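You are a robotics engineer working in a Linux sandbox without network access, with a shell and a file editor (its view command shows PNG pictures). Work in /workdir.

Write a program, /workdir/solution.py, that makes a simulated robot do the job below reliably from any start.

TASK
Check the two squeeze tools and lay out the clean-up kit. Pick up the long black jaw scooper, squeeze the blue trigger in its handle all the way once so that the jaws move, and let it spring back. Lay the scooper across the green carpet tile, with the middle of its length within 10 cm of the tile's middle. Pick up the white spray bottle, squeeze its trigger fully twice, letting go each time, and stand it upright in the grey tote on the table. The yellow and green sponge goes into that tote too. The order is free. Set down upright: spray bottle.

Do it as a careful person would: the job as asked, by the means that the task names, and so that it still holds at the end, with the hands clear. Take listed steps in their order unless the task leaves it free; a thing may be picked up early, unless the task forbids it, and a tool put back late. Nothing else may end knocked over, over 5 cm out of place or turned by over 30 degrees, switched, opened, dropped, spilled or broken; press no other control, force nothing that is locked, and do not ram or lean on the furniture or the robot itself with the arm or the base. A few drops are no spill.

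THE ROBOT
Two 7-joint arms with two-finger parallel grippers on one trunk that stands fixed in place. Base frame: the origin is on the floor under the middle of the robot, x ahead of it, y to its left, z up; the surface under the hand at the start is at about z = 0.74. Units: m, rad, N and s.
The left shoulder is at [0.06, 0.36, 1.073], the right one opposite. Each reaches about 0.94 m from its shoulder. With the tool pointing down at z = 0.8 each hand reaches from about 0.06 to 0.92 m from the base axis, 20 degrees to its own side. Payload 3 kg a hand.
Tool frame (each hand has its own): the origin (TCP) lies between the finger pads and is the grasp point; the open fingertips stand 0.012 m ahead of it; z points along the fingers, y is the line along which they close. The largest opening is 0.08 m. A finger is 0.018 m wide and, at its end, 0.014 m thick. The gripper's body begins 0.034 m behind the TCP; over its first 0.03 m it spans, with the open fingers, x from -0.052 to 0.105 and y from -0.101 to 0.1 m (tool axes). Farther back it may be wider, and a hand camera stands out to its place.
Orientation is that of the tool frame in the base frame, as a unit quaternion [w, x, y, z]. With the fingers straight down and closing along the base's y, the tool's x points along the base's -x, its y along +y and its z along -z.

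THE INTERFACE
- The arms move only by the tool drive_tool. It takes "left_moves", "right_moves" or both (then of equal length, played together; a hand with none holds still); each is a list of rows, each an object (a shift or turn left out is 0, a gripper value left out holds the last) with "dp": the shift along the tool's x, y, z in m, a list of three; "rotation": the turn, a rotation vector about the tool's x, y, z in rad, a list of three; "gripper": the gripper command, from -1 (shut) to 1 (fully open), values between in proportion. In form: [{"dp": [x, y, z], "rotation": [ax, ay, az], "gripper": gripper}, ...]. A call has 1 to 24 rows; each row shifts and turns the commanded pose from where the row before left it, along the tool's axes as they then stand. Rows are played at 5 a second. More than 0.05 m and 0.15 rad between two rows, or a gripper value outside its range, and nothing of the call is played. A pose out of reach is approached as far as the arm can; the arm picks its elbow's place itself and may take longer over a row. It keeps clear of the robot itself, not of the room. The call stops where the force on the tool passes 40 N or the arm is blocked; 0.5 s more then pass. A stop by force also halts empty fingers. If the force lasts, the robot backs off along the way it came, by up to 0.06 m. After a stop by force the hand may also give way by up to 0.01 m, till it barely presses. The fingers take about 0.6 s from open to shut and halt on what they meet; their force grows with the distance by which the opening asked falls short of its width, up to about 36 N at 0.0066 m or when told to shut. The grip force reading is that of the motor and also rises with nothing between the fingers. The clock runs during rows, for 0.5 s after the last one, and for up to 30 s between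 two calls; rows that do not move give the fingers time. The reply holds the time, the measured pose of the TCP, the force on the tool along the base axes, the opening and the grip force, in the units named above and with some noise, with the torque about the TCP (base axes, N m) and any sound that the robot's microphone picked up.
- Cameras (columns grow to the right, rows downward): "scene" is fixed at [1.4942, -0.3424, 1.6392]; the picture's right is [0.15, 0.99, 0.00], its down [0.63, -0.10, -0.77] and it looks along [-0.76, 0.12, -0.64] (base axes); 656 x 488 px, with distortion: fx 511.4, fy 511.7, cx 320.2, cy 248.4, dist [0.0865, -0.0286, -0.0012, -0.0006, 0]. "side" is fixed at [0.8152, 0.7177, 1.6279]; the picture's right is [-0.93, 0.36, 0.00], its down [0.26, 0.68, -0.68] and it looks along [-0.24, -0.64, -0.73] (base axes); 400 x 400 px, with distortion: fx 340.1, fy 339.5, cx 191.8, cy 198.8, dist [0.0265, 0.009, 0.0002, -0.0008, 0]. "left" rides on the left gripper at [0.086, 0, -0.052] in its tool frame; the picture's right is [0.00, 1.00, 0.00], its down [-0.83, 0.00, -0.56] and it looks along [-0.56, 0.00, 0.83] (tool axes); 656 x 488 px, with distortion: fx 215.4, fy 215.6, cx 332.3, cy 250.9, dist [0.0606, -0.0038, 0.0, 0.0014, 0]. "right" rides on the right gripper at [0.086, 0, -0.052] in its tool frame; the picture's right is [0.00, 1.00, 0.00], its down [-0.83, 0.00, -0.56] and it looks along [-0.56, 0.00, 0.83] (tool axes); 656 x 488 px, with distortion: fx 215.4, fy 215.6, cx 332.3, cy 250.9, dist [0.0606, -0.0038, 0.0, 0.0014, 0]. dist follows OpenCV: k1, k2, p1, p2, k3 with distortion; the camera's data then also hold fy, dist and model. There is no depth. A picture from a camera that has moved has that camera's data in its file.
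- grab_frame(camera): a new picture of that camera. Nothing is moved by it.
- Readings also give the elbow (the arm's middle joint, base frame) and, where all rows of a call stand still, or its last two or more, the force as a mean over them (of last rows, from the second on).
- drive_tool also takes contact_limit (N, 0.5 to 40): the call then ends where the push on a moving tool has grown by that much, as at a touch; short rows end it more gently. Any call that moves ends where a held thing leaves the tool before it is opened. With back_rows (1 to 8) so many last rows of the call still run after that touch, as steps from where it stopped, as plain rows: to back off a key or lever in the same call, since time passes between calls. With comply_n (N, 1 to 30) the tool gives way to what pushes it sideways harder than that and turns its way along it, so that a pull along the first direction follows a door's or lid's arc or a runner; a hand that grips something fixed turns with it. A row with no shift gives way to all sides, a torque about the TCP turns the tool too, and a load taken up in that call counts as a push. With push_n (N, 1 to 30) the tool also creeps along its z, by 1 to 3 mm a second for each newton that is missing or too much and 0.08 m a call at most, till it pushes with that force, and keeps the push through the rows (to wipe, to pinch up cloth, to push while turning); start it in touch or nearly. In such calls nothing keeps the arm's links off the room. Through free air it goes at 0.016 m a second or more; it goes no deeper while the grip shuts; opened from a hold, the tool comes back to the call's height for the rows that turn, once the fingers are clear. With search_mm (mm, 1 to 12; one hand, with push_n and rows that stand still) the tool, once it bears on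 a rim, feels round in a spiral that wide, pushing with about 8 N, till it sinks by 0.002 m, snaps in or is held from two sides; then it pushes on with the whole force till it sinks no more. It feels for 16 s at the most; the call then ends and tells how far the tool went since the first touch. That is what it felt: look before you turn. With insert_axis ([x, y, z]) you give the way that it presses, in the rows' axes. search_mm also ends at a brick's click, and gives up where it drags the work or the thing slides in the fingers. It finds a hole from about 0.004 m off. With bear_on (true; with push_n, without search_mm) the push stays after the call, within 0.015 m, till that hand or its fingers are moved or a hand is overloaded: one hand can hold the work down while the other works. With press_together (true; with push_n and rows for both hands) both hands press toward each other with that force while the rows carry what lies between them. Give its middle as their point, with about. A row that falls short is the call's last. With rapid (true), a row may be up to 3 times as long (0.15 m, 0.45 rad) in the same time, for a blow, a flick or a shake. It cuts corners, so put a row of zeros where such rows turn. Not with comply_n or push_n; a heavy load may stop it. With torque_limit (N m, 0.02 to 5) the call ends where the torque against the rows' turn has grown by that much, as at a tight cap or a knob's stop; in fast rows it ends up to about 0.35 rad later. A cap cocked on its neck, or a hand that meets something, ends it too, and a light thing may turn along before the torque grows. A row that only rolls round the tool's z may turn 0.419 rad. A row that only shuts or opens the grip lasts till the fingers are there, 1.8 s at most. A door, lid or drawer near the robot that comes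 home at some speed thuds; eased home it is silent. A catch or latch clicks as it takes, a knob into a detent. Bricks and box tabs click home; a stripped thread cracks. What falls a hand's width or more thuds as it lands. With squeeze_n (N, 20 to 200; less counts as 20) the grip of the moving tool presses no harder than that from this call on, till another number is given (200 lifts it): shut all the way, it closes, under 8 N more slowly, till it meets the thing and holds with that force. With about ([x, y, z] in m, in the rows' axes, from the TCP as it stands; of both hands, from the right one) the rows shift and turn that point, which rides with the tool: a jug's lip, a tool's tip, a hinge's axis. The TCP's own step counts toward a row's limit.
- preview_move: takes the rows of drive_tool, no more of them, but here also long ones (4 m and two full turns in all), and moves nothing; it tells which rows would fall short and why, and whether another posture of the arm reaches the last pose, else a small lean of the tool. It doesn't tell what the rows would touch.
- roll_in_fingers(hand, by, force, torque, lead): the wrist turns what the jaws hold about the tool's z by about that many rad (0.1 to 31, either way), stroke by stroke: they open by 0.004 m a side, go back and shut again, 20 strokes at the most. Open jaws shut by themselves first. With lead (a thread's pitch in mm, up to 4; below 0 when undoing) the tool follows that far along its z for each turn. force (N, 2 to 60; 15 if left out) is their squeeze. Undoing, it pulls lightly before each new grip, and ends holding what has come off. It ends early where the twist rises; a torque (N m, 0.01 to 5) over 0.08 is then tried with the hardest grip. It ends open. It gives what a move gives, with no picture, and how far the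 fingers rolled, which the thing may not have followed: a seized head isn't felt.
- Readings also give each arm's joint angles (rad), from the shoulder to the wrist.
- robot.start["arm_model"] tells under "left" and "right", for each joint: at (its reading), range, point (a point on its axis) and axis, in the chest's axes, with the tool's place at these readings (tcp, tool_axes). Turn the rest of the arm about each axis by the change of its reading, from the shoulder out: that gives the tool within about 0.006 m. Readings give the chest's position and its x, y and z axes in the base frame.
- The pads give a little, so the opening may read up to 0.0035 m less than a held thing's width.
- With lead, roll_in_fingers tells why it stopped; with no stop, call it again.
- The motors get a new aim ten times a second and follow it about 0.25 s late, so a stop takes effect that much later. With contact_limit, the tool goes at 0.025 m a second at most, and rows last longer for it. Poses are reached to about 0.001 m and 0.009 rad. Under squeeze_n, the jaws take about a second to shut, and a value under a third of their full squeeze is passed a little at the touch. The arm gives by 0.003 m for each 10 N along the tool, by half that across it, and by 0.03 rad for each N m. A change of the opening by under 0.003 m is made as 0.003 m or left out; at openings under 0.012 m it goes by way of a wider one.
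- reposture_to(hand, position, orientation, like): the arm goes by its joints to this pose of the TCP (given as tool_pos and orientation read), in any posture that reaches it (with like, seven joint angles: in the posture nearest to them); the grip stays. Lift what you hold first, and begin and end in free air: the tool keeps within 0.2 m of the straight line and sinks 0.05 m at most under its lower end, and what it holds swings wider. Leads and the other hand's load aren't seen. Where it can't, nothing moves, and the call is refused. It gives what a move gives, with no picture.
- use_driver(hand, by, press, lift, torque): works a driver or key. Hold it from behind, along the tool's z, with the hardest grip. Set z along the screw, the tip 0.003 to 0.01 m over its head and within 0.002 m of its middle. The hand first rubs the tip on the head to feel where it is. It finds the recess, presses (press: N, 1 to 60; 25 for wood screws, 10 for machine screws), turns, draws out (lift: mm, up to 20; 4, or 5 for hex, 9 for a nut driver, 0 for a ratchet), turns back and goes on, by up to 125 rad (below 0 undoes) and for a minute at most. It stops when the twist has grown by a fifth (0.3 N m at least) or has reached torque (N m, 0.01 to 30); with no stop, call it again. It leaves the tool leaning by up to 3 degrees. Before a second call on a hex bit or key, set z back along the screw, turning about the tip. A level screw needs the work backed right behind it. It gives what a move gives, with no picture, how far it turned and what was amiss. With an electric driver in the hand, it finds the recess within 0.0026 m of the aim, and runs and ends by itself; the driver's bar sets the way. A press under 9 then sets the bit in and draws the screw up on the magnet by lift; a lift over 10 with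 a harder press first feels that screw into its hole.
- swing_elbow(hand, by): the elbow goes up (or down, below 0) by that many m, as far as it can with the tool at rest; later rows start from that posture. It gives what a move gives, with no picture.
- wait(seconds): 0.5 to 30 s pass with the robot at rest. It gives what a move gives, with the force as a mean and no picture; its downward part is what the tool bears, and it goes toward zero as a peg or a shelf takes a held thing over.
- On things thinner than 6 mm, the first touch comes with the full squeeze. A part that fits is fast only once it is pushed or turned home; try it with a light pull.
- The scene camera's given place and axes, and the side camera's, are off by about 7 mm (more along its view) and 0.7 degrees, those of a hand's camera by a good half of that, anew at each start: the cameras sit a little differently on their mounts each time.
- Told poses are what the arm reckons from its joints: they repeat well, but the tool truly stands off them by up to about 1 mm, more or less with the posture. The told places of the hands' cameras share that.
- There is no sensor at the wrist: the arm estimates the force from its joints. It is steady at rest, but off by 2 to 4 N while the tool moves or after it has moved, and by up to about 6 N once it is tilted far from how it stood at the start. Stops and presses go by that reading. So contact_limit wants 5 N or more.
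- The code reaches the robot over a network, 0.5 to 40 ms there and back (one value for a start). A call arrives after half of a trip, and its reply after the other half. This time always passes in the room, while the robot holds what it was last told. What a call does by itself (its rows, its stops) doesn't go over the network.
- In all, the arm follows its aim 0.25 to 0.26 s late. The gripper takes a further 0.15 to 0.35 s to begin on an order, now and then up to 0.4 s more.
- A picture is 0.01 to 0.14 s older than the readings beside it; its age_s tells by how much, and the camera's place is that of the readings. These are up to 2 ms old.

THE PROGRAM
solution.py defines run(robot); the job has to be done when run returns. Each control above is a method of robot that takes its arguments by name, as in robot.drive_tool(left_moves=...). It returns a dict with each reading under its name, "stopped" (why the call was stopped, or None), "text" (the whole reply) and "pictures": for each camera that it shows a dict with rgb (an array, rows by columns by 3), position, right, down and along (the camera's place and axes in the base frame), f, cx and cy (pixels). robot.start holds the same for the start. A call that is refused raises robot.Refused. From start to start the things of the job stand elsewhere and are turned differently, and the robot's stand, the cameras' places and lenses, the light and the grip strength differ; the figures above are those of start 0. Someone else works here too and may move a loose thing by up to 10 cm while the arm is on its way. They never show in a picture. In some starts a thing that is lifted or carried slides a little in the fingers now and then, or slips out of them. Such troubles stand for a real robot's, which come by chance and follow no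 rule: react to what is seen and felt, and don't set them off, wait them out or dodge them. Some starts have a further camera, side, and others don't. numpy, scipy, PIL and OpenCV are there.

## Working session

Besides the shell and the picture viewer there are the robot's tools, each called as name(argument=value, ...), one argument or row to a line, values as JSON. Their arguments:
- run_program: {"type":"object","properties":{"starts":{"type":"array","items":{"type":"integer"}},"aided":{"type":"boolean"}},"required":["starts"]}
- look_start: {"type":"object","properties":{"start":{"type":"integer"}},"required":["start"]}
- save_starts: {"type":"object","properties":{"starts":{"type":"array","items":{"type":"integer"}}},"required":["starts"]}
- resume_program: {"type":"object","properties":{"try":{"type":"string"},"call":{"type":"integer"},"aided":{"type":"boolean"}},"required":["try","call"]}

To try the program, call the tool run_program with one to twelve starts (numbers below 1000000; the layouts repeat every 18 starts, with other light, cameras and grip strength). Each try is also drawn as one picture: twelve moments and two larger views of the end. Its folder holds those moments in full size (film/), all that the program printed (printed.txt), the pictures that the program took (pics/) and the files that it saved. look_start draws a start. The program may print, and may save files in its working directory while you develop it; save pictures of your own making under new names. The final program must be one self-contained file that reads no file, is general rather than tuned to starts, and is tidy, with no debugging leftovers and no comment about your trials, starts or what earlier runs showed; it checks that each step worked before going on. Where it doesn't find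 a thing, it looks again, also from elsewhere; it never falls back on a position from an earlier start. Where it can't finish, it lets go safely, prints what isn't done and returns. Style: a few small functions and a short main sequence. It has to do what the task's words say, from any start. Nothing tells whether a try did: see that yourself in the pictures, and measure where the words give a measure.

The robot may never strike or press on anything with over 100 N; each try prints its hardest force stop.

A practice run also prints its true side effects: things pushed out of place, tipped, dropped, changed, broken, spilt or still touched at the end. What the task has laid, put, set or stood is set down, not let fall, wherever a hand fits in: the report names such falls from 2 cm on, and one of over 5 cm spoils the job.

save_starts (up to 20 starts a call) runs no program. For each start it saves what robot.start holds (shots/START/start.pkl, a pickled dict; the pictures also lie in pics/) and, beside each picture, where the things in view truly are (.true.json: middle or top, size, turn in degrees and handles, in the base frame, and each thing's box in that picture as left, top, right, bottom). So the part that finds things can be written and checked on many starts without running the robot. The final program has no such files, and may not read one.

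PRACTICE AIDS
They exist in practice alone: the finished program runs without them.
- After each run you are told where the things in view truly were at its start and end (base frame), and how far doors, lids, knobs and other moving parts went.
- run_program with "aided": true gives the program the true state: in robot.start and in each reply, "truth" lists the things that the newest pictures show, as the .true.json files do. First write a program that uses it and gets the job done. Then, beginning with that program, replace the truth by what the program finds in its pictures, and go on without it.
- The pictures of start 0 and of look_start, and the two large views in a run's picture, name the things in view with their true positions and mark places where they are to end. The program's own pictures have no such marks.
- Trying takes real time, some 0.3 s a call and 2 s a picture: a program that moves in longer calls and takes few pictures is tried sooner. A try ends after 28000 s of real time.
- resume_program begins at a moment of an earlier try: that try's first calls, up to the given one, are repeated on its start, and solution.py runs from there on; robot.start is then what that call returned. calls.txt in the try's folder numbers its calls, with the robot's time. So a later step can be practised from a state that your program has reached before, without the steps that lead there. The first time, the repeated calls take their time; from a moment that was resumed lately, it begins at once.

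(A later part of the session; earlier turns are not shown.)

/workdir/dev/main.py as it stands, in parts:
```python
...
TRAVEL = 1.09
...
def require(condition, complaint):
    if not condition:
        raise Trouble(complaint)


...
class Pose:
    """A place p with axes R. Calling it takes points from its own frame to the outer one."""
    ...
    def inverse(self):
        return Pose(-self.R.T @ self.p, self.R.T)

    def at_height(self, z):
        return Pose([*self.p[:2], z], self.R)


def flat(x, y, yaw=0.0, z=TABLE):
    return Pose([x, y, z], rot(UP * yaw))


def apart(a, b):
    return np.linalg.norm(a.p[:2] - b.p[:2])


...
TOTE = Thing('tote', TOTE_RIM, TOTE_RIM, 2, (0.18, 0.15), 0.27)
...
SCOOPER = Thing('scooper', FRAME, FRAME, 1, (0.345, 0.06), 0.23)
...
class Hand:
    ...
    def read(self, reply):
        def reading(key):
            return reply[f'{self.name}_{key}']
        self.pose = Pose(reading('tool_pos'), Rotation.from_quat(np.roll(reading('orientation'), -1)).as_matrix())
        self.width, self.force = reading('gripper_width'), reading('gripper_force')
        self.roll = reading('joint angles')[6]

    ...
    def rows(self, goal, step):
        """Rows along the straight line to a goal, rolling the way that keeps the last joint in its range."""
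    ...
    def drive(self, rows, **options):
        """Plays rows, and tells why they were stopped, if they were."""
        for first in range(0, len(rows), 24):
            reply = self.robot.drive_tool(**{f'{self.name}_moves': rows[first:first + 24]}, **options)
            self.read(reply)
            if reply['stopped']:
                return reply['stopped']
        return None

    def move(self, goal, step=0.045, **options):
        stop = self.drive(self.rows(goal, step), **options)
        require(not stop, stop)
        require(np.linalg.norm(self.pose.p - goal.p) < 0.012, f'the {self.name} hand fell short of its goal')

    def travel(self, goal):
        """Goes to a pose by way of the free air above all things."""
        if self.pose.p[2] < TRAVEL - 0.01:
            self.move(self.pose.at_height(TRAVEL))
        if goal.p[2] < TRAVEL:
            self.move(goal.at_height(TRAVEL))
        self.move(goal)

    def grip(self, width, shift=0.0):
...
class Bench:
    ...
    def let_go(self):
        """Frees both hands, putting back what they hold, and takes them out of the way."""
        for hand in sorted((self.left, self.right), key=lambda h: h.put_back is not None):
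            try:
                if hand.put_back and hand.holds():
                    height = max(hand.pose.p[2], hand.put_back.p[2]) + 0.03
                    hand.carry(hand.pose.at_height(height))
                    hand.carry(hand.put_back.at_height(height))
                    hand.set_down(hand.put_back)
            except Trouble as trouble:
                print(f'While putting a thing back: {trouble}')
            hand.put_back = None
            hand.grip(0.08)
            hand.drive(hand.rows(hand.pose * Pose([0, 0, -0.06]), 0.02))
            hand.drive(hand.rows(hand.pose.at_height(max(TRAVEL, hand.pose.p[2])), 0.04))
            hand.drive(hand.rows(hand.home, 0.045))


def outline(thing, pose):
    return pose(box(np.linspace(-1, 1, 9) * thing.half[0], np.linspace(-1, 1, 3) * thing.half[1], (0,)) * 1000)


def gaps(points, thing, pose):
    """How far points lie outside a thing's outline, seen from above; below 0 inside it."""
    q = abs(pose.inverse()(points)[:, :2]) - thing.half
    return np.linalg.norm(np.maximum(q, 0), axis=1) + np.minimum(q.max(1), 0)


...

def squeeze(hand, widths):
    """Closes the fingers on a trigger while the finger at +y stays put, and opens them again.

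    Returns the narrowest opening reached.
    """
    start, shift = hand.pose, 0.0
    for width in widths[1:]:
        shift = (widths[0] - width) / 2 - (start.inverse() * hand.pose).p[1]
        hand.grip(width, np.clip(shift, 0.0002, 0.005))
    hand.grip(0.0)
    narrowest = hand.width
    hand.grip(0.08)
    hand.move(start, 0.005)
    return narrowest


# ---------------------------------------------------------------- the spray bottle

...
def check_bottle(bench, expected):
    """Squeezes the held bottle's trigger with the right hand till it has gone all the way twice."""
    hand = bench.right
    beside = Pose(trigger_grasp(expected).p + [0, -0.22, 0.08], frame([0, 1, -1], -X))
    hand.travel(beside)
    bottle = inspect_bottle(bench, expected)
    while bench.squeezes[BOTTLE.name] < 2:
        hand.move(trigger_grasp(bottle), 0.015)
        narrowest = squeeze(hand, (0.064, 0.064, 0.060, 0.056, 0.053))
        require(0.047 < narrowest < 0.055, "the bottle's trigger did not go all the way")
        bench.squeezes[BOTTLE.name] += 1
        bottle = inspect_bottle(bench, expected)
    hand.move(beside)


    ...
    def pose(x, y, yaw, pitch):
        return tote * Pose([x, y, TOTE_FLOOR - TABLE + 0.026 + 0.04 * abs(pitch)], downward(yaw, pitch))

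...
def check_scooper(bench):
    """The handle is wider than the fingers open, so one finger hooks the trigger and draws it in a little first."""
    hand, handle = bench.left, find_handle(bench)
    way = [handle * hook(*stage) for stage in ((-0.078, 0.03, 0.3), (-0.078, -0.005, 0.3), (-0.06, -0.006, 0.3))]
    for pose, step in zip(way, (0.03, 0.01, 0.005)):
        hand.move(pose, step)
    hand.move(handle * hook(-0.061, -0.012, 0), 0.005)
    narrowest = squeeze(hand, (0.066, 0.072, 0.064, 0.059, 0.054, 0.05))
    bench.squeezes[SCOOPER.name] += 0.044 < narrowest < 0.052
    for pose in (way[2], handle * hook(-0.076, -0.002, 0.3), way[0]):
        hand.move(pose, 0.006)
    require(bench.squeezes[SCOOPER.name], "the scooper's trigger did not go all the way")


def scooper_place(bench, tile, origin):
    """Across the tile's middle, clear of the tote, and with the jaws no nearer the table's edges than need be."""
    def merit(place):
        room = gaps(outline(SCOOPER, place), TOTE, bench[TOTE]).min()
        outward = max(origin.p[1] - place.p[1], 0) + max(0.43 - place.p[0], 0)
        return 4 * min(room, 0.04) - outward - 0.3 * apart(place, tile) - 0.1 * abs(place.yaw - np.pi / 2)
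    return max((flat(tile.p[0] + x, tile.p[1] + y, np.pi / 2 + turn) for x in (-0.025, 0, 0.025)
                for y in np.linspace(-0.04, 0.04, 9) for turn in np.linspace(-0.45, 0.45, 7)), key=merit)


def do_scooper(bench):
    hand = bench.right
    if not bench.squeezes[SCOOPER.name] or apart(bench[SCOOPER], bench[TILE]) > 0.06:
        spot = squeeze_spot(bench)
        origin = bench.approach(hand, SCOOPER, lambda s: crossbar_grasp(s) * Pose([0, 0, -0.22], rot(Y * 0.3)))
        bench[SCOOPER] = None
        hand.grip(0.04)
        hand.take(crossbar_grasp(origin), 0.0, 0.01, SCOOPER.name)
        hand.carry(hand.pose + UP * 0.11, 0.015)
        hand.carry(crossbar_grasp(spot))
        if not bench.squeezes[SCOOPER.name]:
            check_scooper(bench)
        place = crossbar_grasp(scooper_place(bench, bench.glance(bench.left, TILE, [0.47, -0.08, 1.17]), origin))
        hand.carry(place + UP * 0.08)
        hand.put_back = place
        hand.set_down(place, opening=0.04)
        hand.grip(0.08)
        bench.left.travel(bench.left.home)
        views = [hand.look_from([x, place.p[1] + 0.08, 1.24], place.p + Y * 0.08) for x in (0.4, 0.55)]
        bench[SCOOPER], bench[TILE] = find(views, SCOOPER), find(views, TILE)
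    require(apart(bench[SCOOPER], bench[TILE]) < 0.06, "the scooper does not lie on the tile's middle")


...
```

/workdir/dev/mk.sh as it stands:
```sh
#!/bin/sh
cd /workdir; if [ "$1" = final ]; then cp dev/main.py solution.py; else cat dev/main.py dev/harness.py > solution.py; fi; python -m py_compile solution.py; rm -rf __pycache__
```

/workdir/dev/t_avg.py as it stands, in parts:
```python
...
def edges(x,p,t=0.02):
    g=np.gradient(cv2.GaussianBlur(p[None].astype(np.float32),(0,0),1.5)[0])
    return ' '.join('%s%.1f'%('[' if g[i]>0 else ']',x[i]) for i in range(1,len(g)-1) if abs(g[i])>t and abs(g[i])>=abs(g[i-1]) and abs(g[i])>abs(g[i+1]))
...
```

```bash
cd /workdir && python - <<'E'
import re
p='dev/main.py'; s=open(p).read()
def rep(a,b):
    global s
    assert s.count(a)==1,(a,s.count(a)); s=s.replace(a,b)
rep('''            reply = self.robot.drive_tool(**{f'{self.name}_moves': rows[first:first + 24]}, **options)
''','''            try:
                reply = self.robot.drive_tool(**{f'{self.name}_moves': rows[first:first + 24]}, **options)
            except self.robot.Refused as refusal:
                return f'refused: {refusal}'
''')
rep('''    def move(self, goal, step=0.045, **options):
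        stop = self.drive(self.rows(goal, step), **options)
        require(not stop, stop)
        require(np.linalg.norm(self.pose.p - goal.p) < 0.012, f'the {self.name} hand fell short of its goal')
''','''    def move(self, goal, step=0.045, slack=0.012, **options):
        stop = self.drive(self.rows(goal, step), **options)
        require(not stop, stop)
        require(np.linalg.norm(self.pose.p - goal.p) < slack, f'the {self.name} hand fell short of its goal')
''')
rep('''            self.move(self.pose.at_height(TRAVEL))
        if goal.p[2] < TRAVEL:
            self.move(goal.at_height(TRAVEL))
        self.move(goal)
''','''            self.move(self.pose.at_height(TRAVEL), slack=0.05)
        if goal.p[2] < TRAVEL:
            self.move(goal.at_height(TRAVEL), slack=0.05)
        self.move(goal, slack=0.05)
''')
a=s.index('def squeeze(hand, widths)'); b=s.index('# ---------------------------------------------------------------- the spray bottle')
s=s[:a]+'''def squeeze(hand, stages):
    """Closes the fingers on a trigger and opens them again. Returns the narrowest opening reached.

    A stage is an opening with a shift of the hand along y, which keeps the finger behind the trigger at rest.
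    """
    start = hand.pose
    for width, shift in stages:
        hand.grip(width, shift - (start.inverse() * hand.pose).p[1])
    hand.grip(0.0)
    narrowest = hand.width
    hand.grip(0.08)
    hand.move(start, 0.005)
    return narrowest


'''+s[b:]
rep("squeeze(hand, (0.064, 0.064, 0.060, 0.056, 0.053))","squeeze(hand, ((0.064, 0.0), (0.060, 0.003), (0.0, 0.0055)))")
rep("squeeze(hand, (0.066, 0.072, 0.064, 0.059, 0.054, 0.05))","squeeze(hand, ((0.072, 0.0), (0.066, 0.002), (0.06, 0.005), (0.0, 0.009)))")
a=s.index('def scooper_place('); b=s.index('def do_scooper')
s=s[:a]+'''def scooper_place(bench, tile):
    """Over the tile's middle and clear of the tote, turned if need be to keep the jaws off the table's edges."""
    def merit(place):
        jaws, grip = place([[-0.34, 0, 0], [0.33, 0, 0]])
        room = gaps(outline(SCOOPER, place), TOTE, bench[TOTE]).min()
        outward = max(-0.83 - jaws[1], 0) + max(0.41 - jaws[0], 0) + 0.1 * max(0.34 - grip[0], 0)
        return 4 * min(room, 0.04) - 2 * outward - 0.5 * apart(place, tile) - 0.06 * abs(place.yaw - np.pi / 2)
    return max((flat(*tile.p[:2], np.pi / 2 + turn) * flat(along, across, z=0) for along in np.linspace(-0.024, 0.024, 5)
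                for across in (-0.025, 0, 0.025) for turn in np.linspace(-0.5, 1.0, 16)), key=merit)


'''+s[b:]
rep("[0.47, -0.08, 1.17]), origin))","[0.47, -0.08, 1.17])))")
rep('''            hand.drive(hand.rows(hand.pose * Pose([0, 0, -0.06]), 0.02))
            hand.drive(hand.rows(hand.pose.at_height(max(TRAVEL, hand.pose.p[2])), 0.04))
''','''            if hand.pose.p[2] < TRAVEL:
                hand.drive(hand.rows(hand.pose * Pose([0, 0, -0.06]), 0.02))
                hand.drive(hand.rows(hand.pose.at_height(TRAVEL), 0.04))
''')
open(p,'w').write(s)
E
cat dev/t_plan.py | head -60; dev/mk.sh
```

```text
import main as m, pickle, glob, json, numpy as np, time
from main import *
np.set_printoptions(precision=3,suppress=True,linewidth=200)
def bench_of(s):
    th={}
    for f in glob.glob(f'/workdir/shots/{s}/pics/*.true.json'):
        for t in json.load(open(f))['things']: th[t['name']]=t
    class R: start=pickle.load(open(f'/workdir/shots/{s}/start.pkl','rb'))
    b=Bench(R)
    for T,n in((TOTE,'grey tote'),(TILE,'carpet tile'),(BOTTLE,'spray bottle')): b[T]=flat(*th[n]['centre'][:2],np.radians(th[n]['yaw']))
    b[SCOOPER]=flat(th['jaw scooper']['centre'][0],th['jaw scooper']['centre'][1]-.04,np.radians(92))
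    c=np.array(th['sponge']['corners']); d=sorted([c[1]-c[0],c[2]-c[1]],key=np.linalg.norm)[1]; b[SPONGE]=flat(*th['sponge']['centre'][:2],np.arctan2(d[1],d[0]))
    return b
if __name__=='__main__':
  for s in range(18):
    t=time.time(); b=bench_of(s); L=b.left; g=sponge_grasp(b,b[SPONGE]); r=sponge_release(b); sp=free_spot(b,b[BOTTLE])
    o=[s,'park' if bottle_in_the_way(b) else '    ','spot',sp.p[:2],'way %.3f'%low_way_gap(b,b[BOTTLE],sp),'tile %.2f'%gaps(outline(BOTTLE,sp),TILE,b[TILE]).min(),'pg %.2f'%min(arm_gap(L,p,BOTTLE,sp) for p in(g,r)),'| grasp %.3f rel %.3f rch %.3f'%(arm_gap(L,g,TOTE,b[TOTE]),arm_gap(L,r,TOTE,b[TOTE]),L.reach_left(r)),'%.1f'%np.arccos(-r.R[2,2])]
    hold=b[BOTTLE].inverse()*head_grasp(L,b[BOTTLE]); b[SPONGE]=flat(*r.p[:2],r.yaw); L.pose=sp*hold
    pl,ov=bottle_place(b,hold); base=outline(BOTTLE,pl)
    o+=['| wall %.3f sp %.3f rch %.3f lean %.2f'%(-gaps(base,TOTE,b[TOTE]).max()-.018,gaps(base,SPONGE,b[SPONGE]).min(),L.reach_left(ov),np.arccos(-ov.R[2,2]))]
    b[BOTTLE]=pl; q=squeeze_spot(b); P=q*SCOOPER_AT_REST*hook(-.06,-.012,0); sc=scooper_place(b,b[TILE],b[SCOOPER])
    o+=['|',q.p[:2],'%.2f %.2f %.2f'%(arm_gap(L,P,TOTE,b[TOTE]),arm_gap(L,P,BOTTLE,pl),L.reach_left(P)),(sc.p-b[TILE].p)[:2],'%.1f'%(sc.yaw-np.pi/2),'%.1fs'%(time.time()-t)]
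    print(*o)
```

run_program(
  starts=[2,3,4,5,6,7,8,9,10,11,12,13],
)

```text
start 2: the program ran to its end; ended at 195 s after 120 calls; force stops 0; side effects: none; picture: runs/009_start2/film.png
truly, at the start (base frame, m): sponge middle [0.395, 0.281, 0.756]; grey tote middle [0.848, 0.115, 0.83], turned -172.0 degrees; jaw scooper middle [0.585, -0.393, 0.782], turned 2.0 degrees; scooper trigger middle [0.586, -0.414, 0.784], slid to -0.0 (shut 0.0, open 0.034); carpet tile middle [0.42, -0.4, 0.742], turned -90.0 degrees; spray bottle middle [0.272, -0.021, 0.875], turned -78.0 degrees; spray bottle trigger middle [0.265, 0.015, 0.965], turned to -0.0 degrees (shut 0.0, open 20.0); rack box top [0.848, 0.115, 0.744], turned -172.0 degrees
truly, at the end (base frame, m): sponge middle [0.82, 0.094, 0.76]; grey tote middle [0.848, 0.115, 0.83], turned -172.0 degrees; jaw scooper middle [0.416, -0.357, 0.782], turned 0.0 degrees; scooper trigger middle [0.416, -0.377, 0.784], slid to -0.0 (shut 0.0, open 0.034); carpet tile middle [0.42, -0.4, 0.742], turned -90.0 degrees; spray bottle middle [0.734, 0.122, 0.879], turned -82.0 degrees; spray bottle trigger middle [0.729, 0.158, 0.969], turned to -0.0 degrees (shut 0.0, open 20.0); rack box top [0.848, 0.115, 0.744], turned -172.0 degrees; front scooper jaw middle [0.415, -0.704, 0.864], turned to -0.0 degrees (shut 0.0, open 42.0)
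truly, parts that move: scooper trigger slides from 0 (shut) to 34 (open) mm: -0 at the start, -0 to 34 on the way, -0 at the end; spray bottle trigger turns from 0 (shut) to 20 (open) degrees: -0 at the start, -0 to 20 on the way, -0 at the end; kitchen scale tare button slides from 0 (shut) to 2 (open) mm: -0 at the start, -0 to -0 on the way, -0 at the end; bucket handle turns from -42 (shut) to 222 (open) degrees: -42 at the start, -42 to -42 on the way, -42 at the end; front scooper jaw turns from 0 (shut) to 42 (open) degrees: -0 at the start, -0 to 42 on the way, -0 at the end; back scooper jaw turns from 0 (shut) to 42 (open) degrees: -0 at the start, -0 to 42 on the way, -0 at the end
Done: sponge in the tote
Done: spray bottle squeezed twice and stood in the tote
Done: scooper squeezed once and laid across the tile

start 3: the program ran to its end; ended at 340 s after 215 calls; force stops 4, the hardest at 56 N; side effects: none; picture: runs/009_start3/film.png
truly, at the start (base frame, m): sponge middle [0.417, 0.336, 0.756]; grey tote middle [0.848, 0.159, 0.83], turned 170.0 degrees; jaw scooper middle [0.635, -0.393, 0.782], turned 2.0 degrees; scooper trigger middle [0.636, -0.414, 0.784], slid to -0.0 (shut 0.0, open 0.034); carpet tile middle [0.47, -0.4, 0.742], turned -90.0 degrees; spray bottle middle [0.336, 0.032, 0.875], turned 25.0 degrees; spray bottle trigger middle [0.302, 0.017, 0.965], turned to -0.0 degrees (shut 0.0, open 20.0); rack box top [0.848, 0.159, 0.744], turned 170.0 degrees
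truly, at the end (base frame, m): sponge middle [0.808, 0.226, 0.76]; grey tote middle [0.849, 0.161, 0.83], turned 170.0 degrees; jaw scooper middle [0.402, -0.427, 0.782], turned 7.0 degrees; scooper trigger middle [0.405, -0.447, 0.784], slid to -0.0 (shut 0.0, open 0.034); carpet tile middle [0.402, -0.454, 0.742], turned -90.0 degrees; spray bottle middle [0.761, 0.123, 0.879], turned 171.0 degrees; spray bottle trigger middle [0.797, 0.117, 0.969], turned to -0.0 degrees (shut 0.0, open 20.0); rack box top [0.849, 0.161, 0.744], turned 170.0 degrees; bottle cap middle [0.578, 0.73, 0.955], turned -82.0 degrees
truly, parts that move: scooper trigger slides from 0 (shut) to 34 (open) mm: -0 at the start, -0 to 34 on the way, -0 at the end; spray bottle trigger turns from 0 (shut) to 20 (open) degrees: -0 at the start, -0 to 20 on the way, -0 at the end; motor switch turns from -25 (shut) to 25 (open) degrees: -25 at the start, -25 to -25 on the way, -25 at the end; front scooper jaw turns from 0 (shut) to 42 (open) degrees: -0 at the start, -0 to 42 on the way, -0 at the end; back scooper jaw turns from 0 (shut) to 42 (open) degrees: -0 at the start, -0 to 42 on the way, -0 at the end
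Trouble: the sponge is not to be seen
Trouble: stopped in row 4 (left hand): the force on the tool passed its limit at 52 N (the readings are from after the stop); the commanded pose is now the measured one
While putting a thing back: stopped in row 4 (left hand): the force on the tool passed its limit at 51 N (the readings are from after the stop); the commanded pose is now the measured one
Done: sponge in the tote
Done: spray bottle squeezed twice and stood in the tote
Trouble: the load slipped out of the fingers
Done: scooper squeezed once and laid across the tile

start 4: the program ran to its end; ended at 196 s after 121 calls; force stops 0; side effects: none; picture: runs/009_start4/film.png
truly, at the start (base frame, m): sponge middle [0.401, 0.174, 0.756]; grey tote middle [0.75, 0.047, 0.83], turned 174.0 degrees; jaw scooper middle [0.635, -0.443, 0.782], turned 2.0 degrees; scooper trigger middle [0.636, -0.464, 0.784], slid to -0.0 (shut 0.0, open 0.034); carpet tile middle [0.47, -0.45, 0.742], turned -90.0 degrees; spray bottle middle [0.456, -0.051, 0.875], turned 140.0 degrees; spray bottle trigger middle [0.484, -0.074, 0.965], turned to -0.0 degrees (shut 0.0, open 20.0); rack box top [0.75, 0.047, 0.744], turned 174.0 degrees
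truly, at the end (base frame, m): sponge middle [0.756, 0.013, 0.76]; grey tote middle [0.75, 0.047, 0.83], turned 174.0 degrees; jaw scooper middle [0.467, -0.407, 0.782], turned 6.0 degrees; scooper trigger middle [0.47, -0.427, 0.784], slid to -0.0 (shut 0.0, open 0.034); carpet tile middle [0.47, -0.45, 0.742], turned -90.0 degrees; spray bottle middle [0.655, 0.006, 0.879], turned 84.0 degrees; spray bottle trigger middle [0.652, -0.03, 0.969], turned to -0.0 degrees (shut 0.0, open 20.0); rack box top [0.75, 0.047, 0.744], turned 174.0 degrees; bottle cap middle [0.578, 0.68, 0.955], turned -82.0 degrees; crumpled paper towel middle [0.408, 0.624, 0.787], its own corners [[0.354, 0.683, 0.741], [0.384, 0.558, 0.74], [0.501, 0.59, 0.766], [0.457, 0.693, 0.759]], 29% lying open
truly, parts that move: scooper trigger slides from 0 (shut) to 34 (open) mm: -0 at the start, -0 to 34 on the way, -0 at the end; spray bottle trigger turns from 0 (shut) to 20 (open) degrees: -0 at the start, -0 to 20 on the way, -0 at the end; kitchen scale tare button slides from 0 (shut) to 2 (open) mm: -0 at the start, -0 to -0 on the way, -0 at the end; front scooper jaw turns from 0 (shut) to 42 (open) degrees: -0 at the start, -0 to 42 on the way, -0 at the end; back scooper jaw turns from 0 (shut) to 42 (open) degrees: -0 at the start, -0 to 42 on the way, -0 at the end
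Done: sponge in the tote
Done: spray bottle squeezed twice and stood in the tote
Done: scooper squeezed once and laid across the tile

start 5: the program ran to its end; ended at 194 s after 120 calls; force stops 0; side effects: none; picture: runs/009_start5/film.png
truly, at the start (base frame, m): sponge middle [0.359, 0.425, 0.756]; grey tote middle [0.608, 0.123, 0.83], turned -2.0 degrees; jaw scooper middle [0.635, -0.393, 0.782], turned 2.0 degrees; scooper trigger middle [0.636, -0.414, 0.784], slid to -0.0 (shut 0.0, open 0.034); carpet tile middle [0.47, -0.4, 0.742], turned -90.0 degrees; spray bottle middle [0.322, 0.145, 0.875], turned 106.0 degrees; spray bottle trigger middle [0.332, 0.109, 0.965], turned to -0.0 degrees (shut 0.0, open 20.0); rack box top [0.608, 0.123, 0.744], turned -2.0 degrees
truly, at the end (base frame, m): sponge middle [0.627, 0.09, 0.76]; grey tote middle [0.608, 0.123, 0.83], turned -2.0 degrees; jaw scooper middle [0.47, -0.372, 0.782], turned 0.0 degrees; scooper trigger middle [0.47, -0.392, 0.784], slid to -0.0 (shut 0.0, open 0.034); carpet tile middle [0.47, -0.4, 0.742], turned -90.0 degrees; spray bottle middle [0.518, 0.074, 0.879], turned 88.0 degrees; spray bottle trigger middle [0.516, 0.037, 0.969], turned to -0.0 degrees (shut 0.0, open 20.0); rack box top [0.608, 0.123, 0.744], turned -2.0 degrees; front scooper jaw middle [0.47, -0.719, 0.864], turned to -0.0 degrees (shut 0.0, open 42.0)
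truly, parts that move: scooper trigger slides from 0 (shut) to 34 (open) mm: -0 at the start, -0 to 34 on the way, -0 at the end; spray bottle trigger turns from 0 (shut) to 20 (open) degrees: -0 at the start, -0 to 20 on the way, -0 at the end; kitchen scale tare button slides from 0 (shut) to 2 (open) mm: -0 at the start, -0 to -0 on the way, -0 at the end; front scooper jaw turns from 0 (shut) to 42 (open) degrees: -0 at the start, -0 to 42 on the way, -0 at the end; back scooper jaw turns from 0 (shut) to 42 (open) degrees: -0 at the start, -0 to 42 on the way, -0 at the end
Done: sponge in the tote
Done: spray bottle squeezed twice and stood in the tote
Done: scooper squeezed once and laid across the tile

start 6: the program ran to its end; ended at 322 s after 183 calls; force stops 4, the hardest at 55 N; side effects: none; picture: runs/009_start6/film.png
truly, at the start (base frame, m): sponge middle [0.42, 0.297, 0.756]; grey tote middle [0.741, 0.186, 0.83], turned 2.0 degrees; jaw scooper middle [0.685, -0.343, 0.782], turned 2.0 degrees; scooper trigger middle [0.686, -0.364, 0.784], slid to -0.0 (shut 0.0, open 0.034); carpet tile middle [0.52, -0.35, 0.742], turned -90.0 degrees; spray bottle middle [0.48, 0.087, 0.875], turned -31.0 degrees; spray bottle trigger middle [0.448, 0.106, 0.965], turned to -0.0 degrees (shut 0.0, open 20.0); rack box top [0.741, 0.186, 0.744], turned 2.0 degrees
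truly, at the end (base frame, m): sponge middle [0.754, 0.251, 0.76]; grey tote middle [0.742, 0.187, 0.83], turned 2.0 degrees; jaw scooper middle [0.454, -0.304, 0.782], turned 0.0 degrees; scooper trigger middle [0.455, -0.325, 0.784], slid to -0.0 (shut 0.0, open 0.034); carpet tile middle [0.456, -0.342, 0.742], turned -90.0 degrees; spray bottle middle [0.654, 0.124, 0.879], turned -179.0 degrees; spray bottle trigger middle [0.691, 0.125, 0.969], turned to -0.0 degrees (shut 0.0, open 20.0); rack box top [0.742, 0.187, 0.744], turned 2.0 degrees; front scooper jaw middle [0.455, -0.651, 0.864], turned to -0.0 degrees (shut 0.0, open 42.0)
truly, parts that move: scooper trigger slides from 0 (shut) to 34 (open) mm: -0 at the start, -0 to 34 on the way, -0 at the end; spray bottle trigger turns from 0 (shut) to 20 (open) degrees: -0 at the start, -0 to 20 on the way, -0 at the end; kitchen scale tare button slides from 0 (shut) to 2 (open) mm: -0 at the start, -0 to -0 on the way, -0 at the end; front scooper jaw turns from 0 (shut) to 42 (open) degrees: -0 at the start, -0 to 42 on the way, -0 at the end; back scooper jaw turns from 0 (shut) to 42 (open) degrees: -0 at the start, -0 to 42 on the way, -0 at the end
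Trouble: stopped in row 4 (left hand): the force on the tool passed its limit at 55 N (the readings are from after the stop); the commanded pose is now the measured one
While putting a thing back: stopped in row 4 (left hand): the force on the tool passed its limit at 53 N (the readings are from after the stop); the commanded pose is now the measured one
Done: sponge in the tote
Trouble: the left hand fell short of its goal
Trouble: the fingers missed the spray bottle
Done: spray bottle squeezed twice and stood in the tote
Done: scooper squeezed once and laid across the tile

start 7: the program ran to its end; ended at 268 s after 157 calls; force stops 0; side effects: none; picture: runs/009_start7/film.png
truly, at the start (base frame, m): sponge middle [0.33, 0.143, 0.756]; grey tote middle [0.83, 0.178, 0.83], turned -3.0 degrees; jaw scooper middle [0.585, -0.393, 0.782], turned 2.0 degrees; scooper trigger middle [0.586, -0.414, 0.784], slid to -0.0 (shut 0.0, open 0.034); carpet tile middle [0.42, -0.4, 0.742], turned -90.0 degrees; spray bottle middle [0.373, -0.006, 0.875], turned 72.0 degrees; spray bottle trigger middle [0.362, -0.041, 0.965], turned to -0.0 degrees (shut 0.0, open 20.0); rack box top [0.83, 0.178, 0.744], turned -3.0 degrees
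truly, at the end (base frame, m): sponge middle [0.817, 0.167, 0.76]; grey tote middle [0.83, 0.178, 0.83], turned -3.0 degrees; jaw scooper middle [0.416, -0.357, 0.782], turned 0.0 degrees; scooper trigger middle [0.417, -0.378, 0.784], slid to -0.0 (shut 0.0, open 0.034); carpet tile middle [0.42, -0.4, 0.742], turned -90.0 degrees; spray bottle middle [0.713, 0.132, 0.879], turned -92.0 degrees; spray bottle trigger middle [0.715, 0.169, 0.969], turned to -0.0 degrees (shut 0.0, open 20.0); rack box top [0.83, 0.178, 0.744], turned -3.0 degrees; bottle cap middle [0.528, 0.73, 0.955], turned -82.0 degrees; front scooper jaw middle [0.417, -0.705, 0.864], turned to -0.0 degrees (shut 0.0, open 42.0)
truly, parts that move: scooper trigger slides from 0 (shut) to 34 (open) mm: -0 at the start, -0 to 34 on the way, -0 at the end; spray bottle trigger turns from 0 (shut) to 20 (open) degrees: -0 at the start, -0 to 20 on the way, -0 at the end; front scooper jaw turns from 0 (shut) to 42 (open) degrees: -0 at the start, -0 to 42 on the way, -0 at the end; back scooper jaw turns from 0 (shut) to 42 (open) degrees: -0 at the start, -0 to 42 on the way, -0 at the end
Done: sponge in the tote
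Trouble: the load slipped out of the fingers
Done: spray bottle squeezed twice and stood in the tote
Done: scooper squeezed once and laid across the tile

start 8: the program ran to its end; ended at 226 s after 136 calls; force stops 0; side effects: none; picture: runs/009_start8/film.png
truly, at the start (base frame, m): sponge middle [0.474, 0.357, 0.756]; grey tote middle [0.735, 0.189, 0.83], turned 80.0 degrees; jaw scooper middle [0.685, -0.343, 0.782], turned 2.0 degrees; scooper trigger middle [0.686, -0.364, 0.784], slid to -0.0 (shut 0.0, open 0.034); carpet tile middle [0.454, -0.341, 0.742], turned 85.0 degrees; spray bottle middle [0.444, 0.173, 0.875], turned -81.0 degrees; spray bottle trigger middle [0.438, 0.21, 0.965], turned to -0.0 degrees (shut 0.0, open 20.0); rack box top [0.735, 0.189, 0.744], turned 80.0 degrees
truly, at the end (base frame, m): sponge middle [0.777, 0.187, 0.76]; grey tote middle [0.735, 0.189, 0.83], turned 80.0 degrees; jaw scooper middle [0.453, -0.299, 0.782], turned 0.0 degrees; scooper trigger middle [0.453, -0.319, 0.784], slid to -0.0 (shut 0.0, open 0.034); carpet tile middle [0.454, -0.341, 0.742], turned 85.0 degrees; spray bottle middle [0.676, 0.113, 0.879], turned 170.0 degrees; spray bottle trigger middle [0.712, 0.106, 0.969], turned to -0.0 degrees (shut 0.0, open 20.0); rack box top [0.735, 0.189, 0.744], turned 80.0 degrees; front scooper jaw middle [0.451, -0.646, 0.864], turned to -0.0 degrees (shut 0.0, open 42.0)
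truly, parts that move: scooper trigger slides from 0 (shut) to 34 (open) mm: -0 at the start, -0 to 34 on the way, -0 at the end; spray bottle trigger turns from 0 (shut) to 20 (open) degrees: -0 at the start, -0 to 20 on the way, -0 at the end; kitchen scale tare button slides from 0 (shut) to 2 (open) mm: -0 at the start, -0 to -0 on the way, -0 at the end; front scooper jaw turns from 0 (shut) to 42 (open) degrees: -0 at the start, -0 to 42 on the way, -0 at the end; back scooper jaw turns from 0 (shut) to 42 (open) degrees: -0 at the start, -0 to 42 on the way, -0 at the end
Done: sponge in the tote
Done: spray bottle squeezed twice and stood in the tote
Done: scooper squeezed once and laid across the tile

start 9: the program ran to its end; ended at 201 s after 120 calls; force stops 0; side effects: none; picture: runs/009_start9/film.png
truly, at the start (base frame, m): sponge middle [0.424, 0.308, 0.756]; grey tote middle [0.717, 0.088, 0.83], turned 21.0 degrees; jaw scooper middle [0.635, -0.443, 0.782], turned 2.0 degrees; scooper trigger middle [0.636, -0.464, 0.784], slid to -0.0 (shut 0.0, open 0.034); carpet tile middle [0.47, -0.45, 0.742], turned -90.0 degrees; spray bottle middle [0.404, -0.149, 0.875], turned -43.0 degrees; spray bottle trigger middle [0.377, -0.124, 0.965], turned to -0.0 degrees (shut 0.0, open 20.0); rack box top [0.717, 0.088, 0.744], turned 21.0 degrees
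truly, at the end (base frame, m): sponge middle [0.738, 0.086, 0.76]; grey tote middle [0.717, 0.088, 0.83], turned 21.0 degrees; jaw scooper middle [0.467, -0.41, 0.782], turned 0.0 degrees; scooper trigger middle [0.467, -0.43, 0.784], slid to -0.0 (shut 0.0, open 0.034); carpet tile middle [0.47, -0.45, 0.742], turned -90.0 degrees; spray bottle middle [0.648, 0.015, 0.879], turned -69.0 degrees; spray bottle trigger middle [0.635, 0.049, 0.969], turned to -0.0 degrees (shut 0.0, open 20.0); rack box top [0.717, 0.088, 0.744], turned 21.0 degrees; bottle cap middle [0.578, 0.68, 0.955], turned -82.0 degrees; crumpled paper towel middle [0.408, 0.624, 0.787], its own corners [[0.354, 0.683, 0.741], [0.384, 0.558, 0.74], [0.501, 0.59, 0.766], [0.457, 0.693, 0.759]], 29% lying open
truly, parts that move: scooper trigger slides from 0 (shut) to 34 (open) mm: -0 at the start, -0 to 34 on the way, -0 at the end; spray bottle trigger turns from 0 (shut) to 20 (open) degrees: -0 at the start, -0 to 20 on the way, -0 at the end; kitchen scale tare button slides from 0 (shut) to 2 (open) mm: -0 at the start, -0 to -0 on the way, -0 at the end; front scooper jaw turns from 0 (shut) to 42 (open) degrees: -0 at the start, -0 to 42 on the way, -0 at the end; back scooper jaw turns from 0 (shut) to 42 (open) degrees: -0 at the start, -0 to 42 on the way, -0 at the end
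Done: sponge in the tote
Done: spray bottle squeezed twice and stood in the tote
Done: scooper squeezed once and laid across the tile

start 10: the program ran to its end; ended at 225 s after 139 calls; force stops 0; side effects: none; picture: runs/009_start10/film.png
truly, at the start (base frame, m): sponge middle [0.462, 0.34, 0.756]; grey tote middle [0.755, 0.123, 0.83], turned -18.0 degrees; jaw scooper middle [0.635, -0.393, 0.782], turned 2.0 degrees; scooper trigger middle [0.636, -0.414, 0.784], slid to -0.0 (shut 0.0, open 0.034); carpet tile middle [0.47, -0.4, 0.742], turned -90.0 degrees; spray bottle middle [0.443, 0.111, 0.875], turned 21.0 degrees; spray bottle trigger middle [0.409, 0.098, 0.965], turned to -0.0 degrees (shut 0.0, open 20.0); rack box top [0.755, 0.123, 0.744], turned -18.0 degrees
truly, at the end (base frame, m): sponge middle [0.756, 0.083, 0.76]; grey tote middle [0.755, 0.123, 0.83], turned -18.0 degrees; jaw scooper middle [0.47, -0.363, 0.782], turned 0.0 degrees; scooper trigger middle [0.47, -0.383, 0.784], slid to -0.0 (shut 0.0, open 0.034); carpet tile middle [0.47, -0.4, 0.742], turned -90.0 degrees; spray bottle middle [0.656, 0.099, 0.879], turned -108.0 degrees; spray bottle trigger middle [0.667, 0.134, 0.969], turned to -0.0 degrees (shut 0.0, open 20.0); rack box top [0.755, 0.123, 0.744], turned -18.0 degrees; bottle cap middle [0.578, 0.73, 0.955], turned -82.0 degrees; front scooper jaw middle [0.471, -0.71, 0.864], turned to -0.0 degrees (shut 0.0, open 42.0)
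truly, parts that move: scooper trigger slides from 0 (shut) to 34 (open) mm: -0 at the start, -0 to 34 on the way, -0 at the end; spray bottle trigger turns from 0 (shut) to 20 (open) degrees: -0 at the start, -0 to 20 on the way, -0 at the end; front scooper jaw turns from 0 (shut) to 42 (open) degrees: -0 at the start, -0 to 42 on the way, -0 at the end; back scooper jaw turns from 0 (shut) to 42 (open) degrees: -0 at the start, -0 to 42 on the way, -0 at the end
Done: sponge in the tote
Done: spray bottle squeezed twice and stood in the tote
Done: scooper squeezed once and laid across the tile

start 11: the program ran to its end; ended at 241 s after 140 calls; force stops 0; side effects: none; picture: runs/009_start11/film.png
truly, at the start (base frame, m): sponge middle [0.5, 0.236, 0.756]; grey tote middle [0.818, 0.139, 0.83], turned 178.0 degrees; jaw scooper middle [0.685, -0.443, 0.782], turned 2.0 degrees; scooper trigger middle [0.686, -0.464, 0.784], slid to -0.0 (shut 0.0, open 0.034); carpet tile middle [0.441, -0.32, 0.742], turned -87.0 degrees; spray bottle middle [0.382, -0.018, 0.875], turned 46.0 degrees; spray bottle trigger middle [0.357, -0.044, 0.965], turned to -0.0 degrees (shut 0.0, open 20.0); rack box top [0.818, 0.139, 0.744], turned 178.0 degrees
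truly, at the end (base frame, m): sponge middle [0.809, 0.114, 0.76]; grey tote middle [0.818, 0.139, 0.83], turned 178.0 degrees; jaw scooper middle [0.443, -0.283, 0.782], turned 0.0 degrees; scooper trigger middle [0.443, -0.304, 0.784], slid to -0.0 (shut 0.0, open 0.034); carpet tile middle [0.441, -0.32, 0.742], turned -87.0 degrees; spray bottle middle [0.758, 0.219, 0.879], turned 179.0 degrees; spray bottle trigger middle [0.794, 0.219, 0.969], turned to -0.0 degrees (shut 0.0, open 20.0); rack box top [0.818, 0.139, 0.744], turned 178.0 degrees; front scooper jaw middle [0.442, -0.631, 0.864], turned to -0.0 degrees (shut 0.0, open 42.0); bottle cap middle [0.628, 0.68, 0.955], turned -82.0 degrees; crumpled paper towel middle [0.458, 0.623, 0.787], its own corners [[0.404, 0.683, 0.741], [0.434, 0.558, 0.74], [0.551, 0.59, 0.766], [0.507, 0.693, 0.759]], 29% lying open
truly, parts that move: scooper trigger slides from 0 (shut) to 34 (open) mm: -0 at the start, -0 to 34 on the way, -0 at the end; spray bottle trigger turns from 0 (shut) to 20 (open) degrees: -0 at the start, -0 to 20 on the way, -0 at the end; kitchen scale tare button slides from 0 (shut) to 2 (open) mm: -0 at the start, -0 to -0 on the way, -0 at the end; front scooper jaw turns from 0 (shut) to 42 (open) degrees: -0 at the start, -0 to 42 on the way, -0 at the end; back scooper jaw turns from 0 (shut) to 42 (open) degrees: -0 at the start, -0 to 42 on the way, -0 at the end
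Done: sponge in the tote
Trouble: the load slipped out of the fingers
Done: spray bottle squeezed twice and stood in the tote
Done: scooper squeezed once and laid across the tile

start 12: the program ran to its end; ended at 227 s after 142 calls; force stops 0; side effects: none; picture: runs/009_start12/film.png
truly, at the start (base frame, m): sponge middle [0.512, 0.462, 0.756]; grey tote middle [0.703, 0.151, 0.83], turned 176.0 degrees; jaw scooper middle [0.685, -0.393, 0.782], turned 2.0 degrees; scooper trigger middle [0.686, -0.414, 0.784], slid to -0.0 (shut 0.0, open 0.034); carpet tile middle [0.52, -0.4, 0.742], turned -90.0 degrees; spray bottle middle [0.46, -0.107, 0.875], turned 125.0 degrees; spray bottle trigger middle [0.481, -0.137, 0.965], turned to -0.0 degrees (shut 0.0, open 20.0); rack box top [0.703, 0.151, 0.744], turned 176.0 degrees
truly, at the end (base frame, m): sponge middle [0.71, 0.104, 0.76]; grey tote middle [0.703, 0.151, 0.83], turned 176.0 degrees; jaw scooper middle [0.52, -0.361, 0.782], turned 0.0 degrees; scooper trigger middle [0.521, -0.381, 0.784], slid to -0.0 (shut 0.0, open 0.034); carpet tile middle [0.52, -0.4, 0.742], turned -90.0 degrees; spray bottle middle [0.644, 0.217, 0.879], turned 176.0 degrees; spray bottle trigger middle [0.681, 0.214, 0.969], turned to -0.0 degrees (shut 0.0, open 20.0); rack box top [0.703, 0.151, 0.744], turned 176.0 degrees; bottle cap middle [0.628, 0.73, 0.955], turned -82.0 degrees; front scooper jaw middle [0.52, -0.708, 0.864], turned to -0.0 degrees (shut 0.0, open 42.0)
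truly, parts that move: scooper trigger slides from 0 (shut) to 34 (open) mm: -0 at the start, -0 to 34 on the way, -0 at the end; spray bottle trigger turns from 0 (shut) to 20 (open) degrees: -0 at the start, -0 to 20 on the way, -0 at the end; kitchen scale tare button slides from 0 (shut) to 2 (open) mm: -0 at the start, -0 to -0 on the way, -0 at the end; front scooper jaw turns from 0 (shut) to 42 (open) degrees: -0 at the start, -0 to 42 on the way, -0 at the end; back scooper jaw turns from 0 (shut) to 42 (open) degrees: -0 at the start, -0 to 42 on the way, -0 at the end
Done: sponge in the tote
Trouble: the load slipped out of the fingers
Done: spray bottle squeezed twice and stood in the tote
Done: scooper squeezed once and laid across the tile

start 13: the program ran to its end; ended at 196 s after 120 calls; force stops 0; side effects: none; picture: runs/009_start13/film.png
truly, at the start (base frame, m): sponge middle [0.521, 0.371, 0.756]; grey tote middle [0.666, 0.126, 0.83], turned -176.0 degrees; jaw scooper middle [0.585, -0.393, 0.782], turned 2.0 degrees; scooper trigger middle [0.586, -0.414, 0.784], slid to -0.0 (shut 0.0, open 0.034); carpet tile middle [0.42, -0.4, 0.742], turned -90.0 degrees; spray bottle middle [0.298, 0.093, 0.875], turned 129.0 degrees; spray bottle trigger middle [0.32, 0.064, 0.965], turned to -0.0 degrees (shut 0.0, open 20.0); rack box top [0.666, 0.126, 0.744], turned -176.0 degrees
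truly, at the end (base frame, m): sponge middle [0.689, 0.109, 0.76]; grey tote middle [0.666, 0.126, 0.83], turned -176.0 degrees; jaw scooper middle [0.412, -0.359, 0.782], turned 6.0 degrees; scooper trigger middle [0.415, -0.379, 0.784], slid to -0.0 (shut 0.0, open 0.034); carpet tile middle [0.42, -0.4, 0.742], turned -90.0 degrees; spray bottle middle [0.582, 0.07, 0.879], turned 94.0 degrees; spray bottle trigger middle [0.585, 0.034, 0.969], turned to -0.0 degrees (shut 0.0, open 20.0); rack box top [0.666, 0.126, 0.744], turned -176.0 degrees; bottle cap middle [0.528, 0.73, 0.955], turned -82.0 degrees; front scooper jaw middle [0.447, -0.704, 0.864], turned to -0.0 degrees (shut 0.0, open 42.0)
truly, parts that move: scooper trigger slides from 0 (shut) to 34 (open) mm: -0 at the start, -0 to 34 on the way, -0 at the end; spray bottle trigger turns from 0 (shut) to 20 (open) degrees: -0 at the start, -0 to 20 on the way, -0 at the end; kitchen scale tare button slides from 0 (shut) to 2 (open) mm: -0 at the start, -0 to -0 on the way, -0 at the end; front scooper jaw turns from 0 (shut) to 42 (open) degrees: -0 at the start, -0 to 42 on the way, -0 at the end; back scooper jaw turns from 0 (shut) to 42 (open) degrees: -0 at the start, -0 to 42 on the way, -0 at the end
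Done: sponge in the tote
Done: spray bottle squeezed twice and stood in the tote
Done: scooper squeezed once and laid across the tile
```

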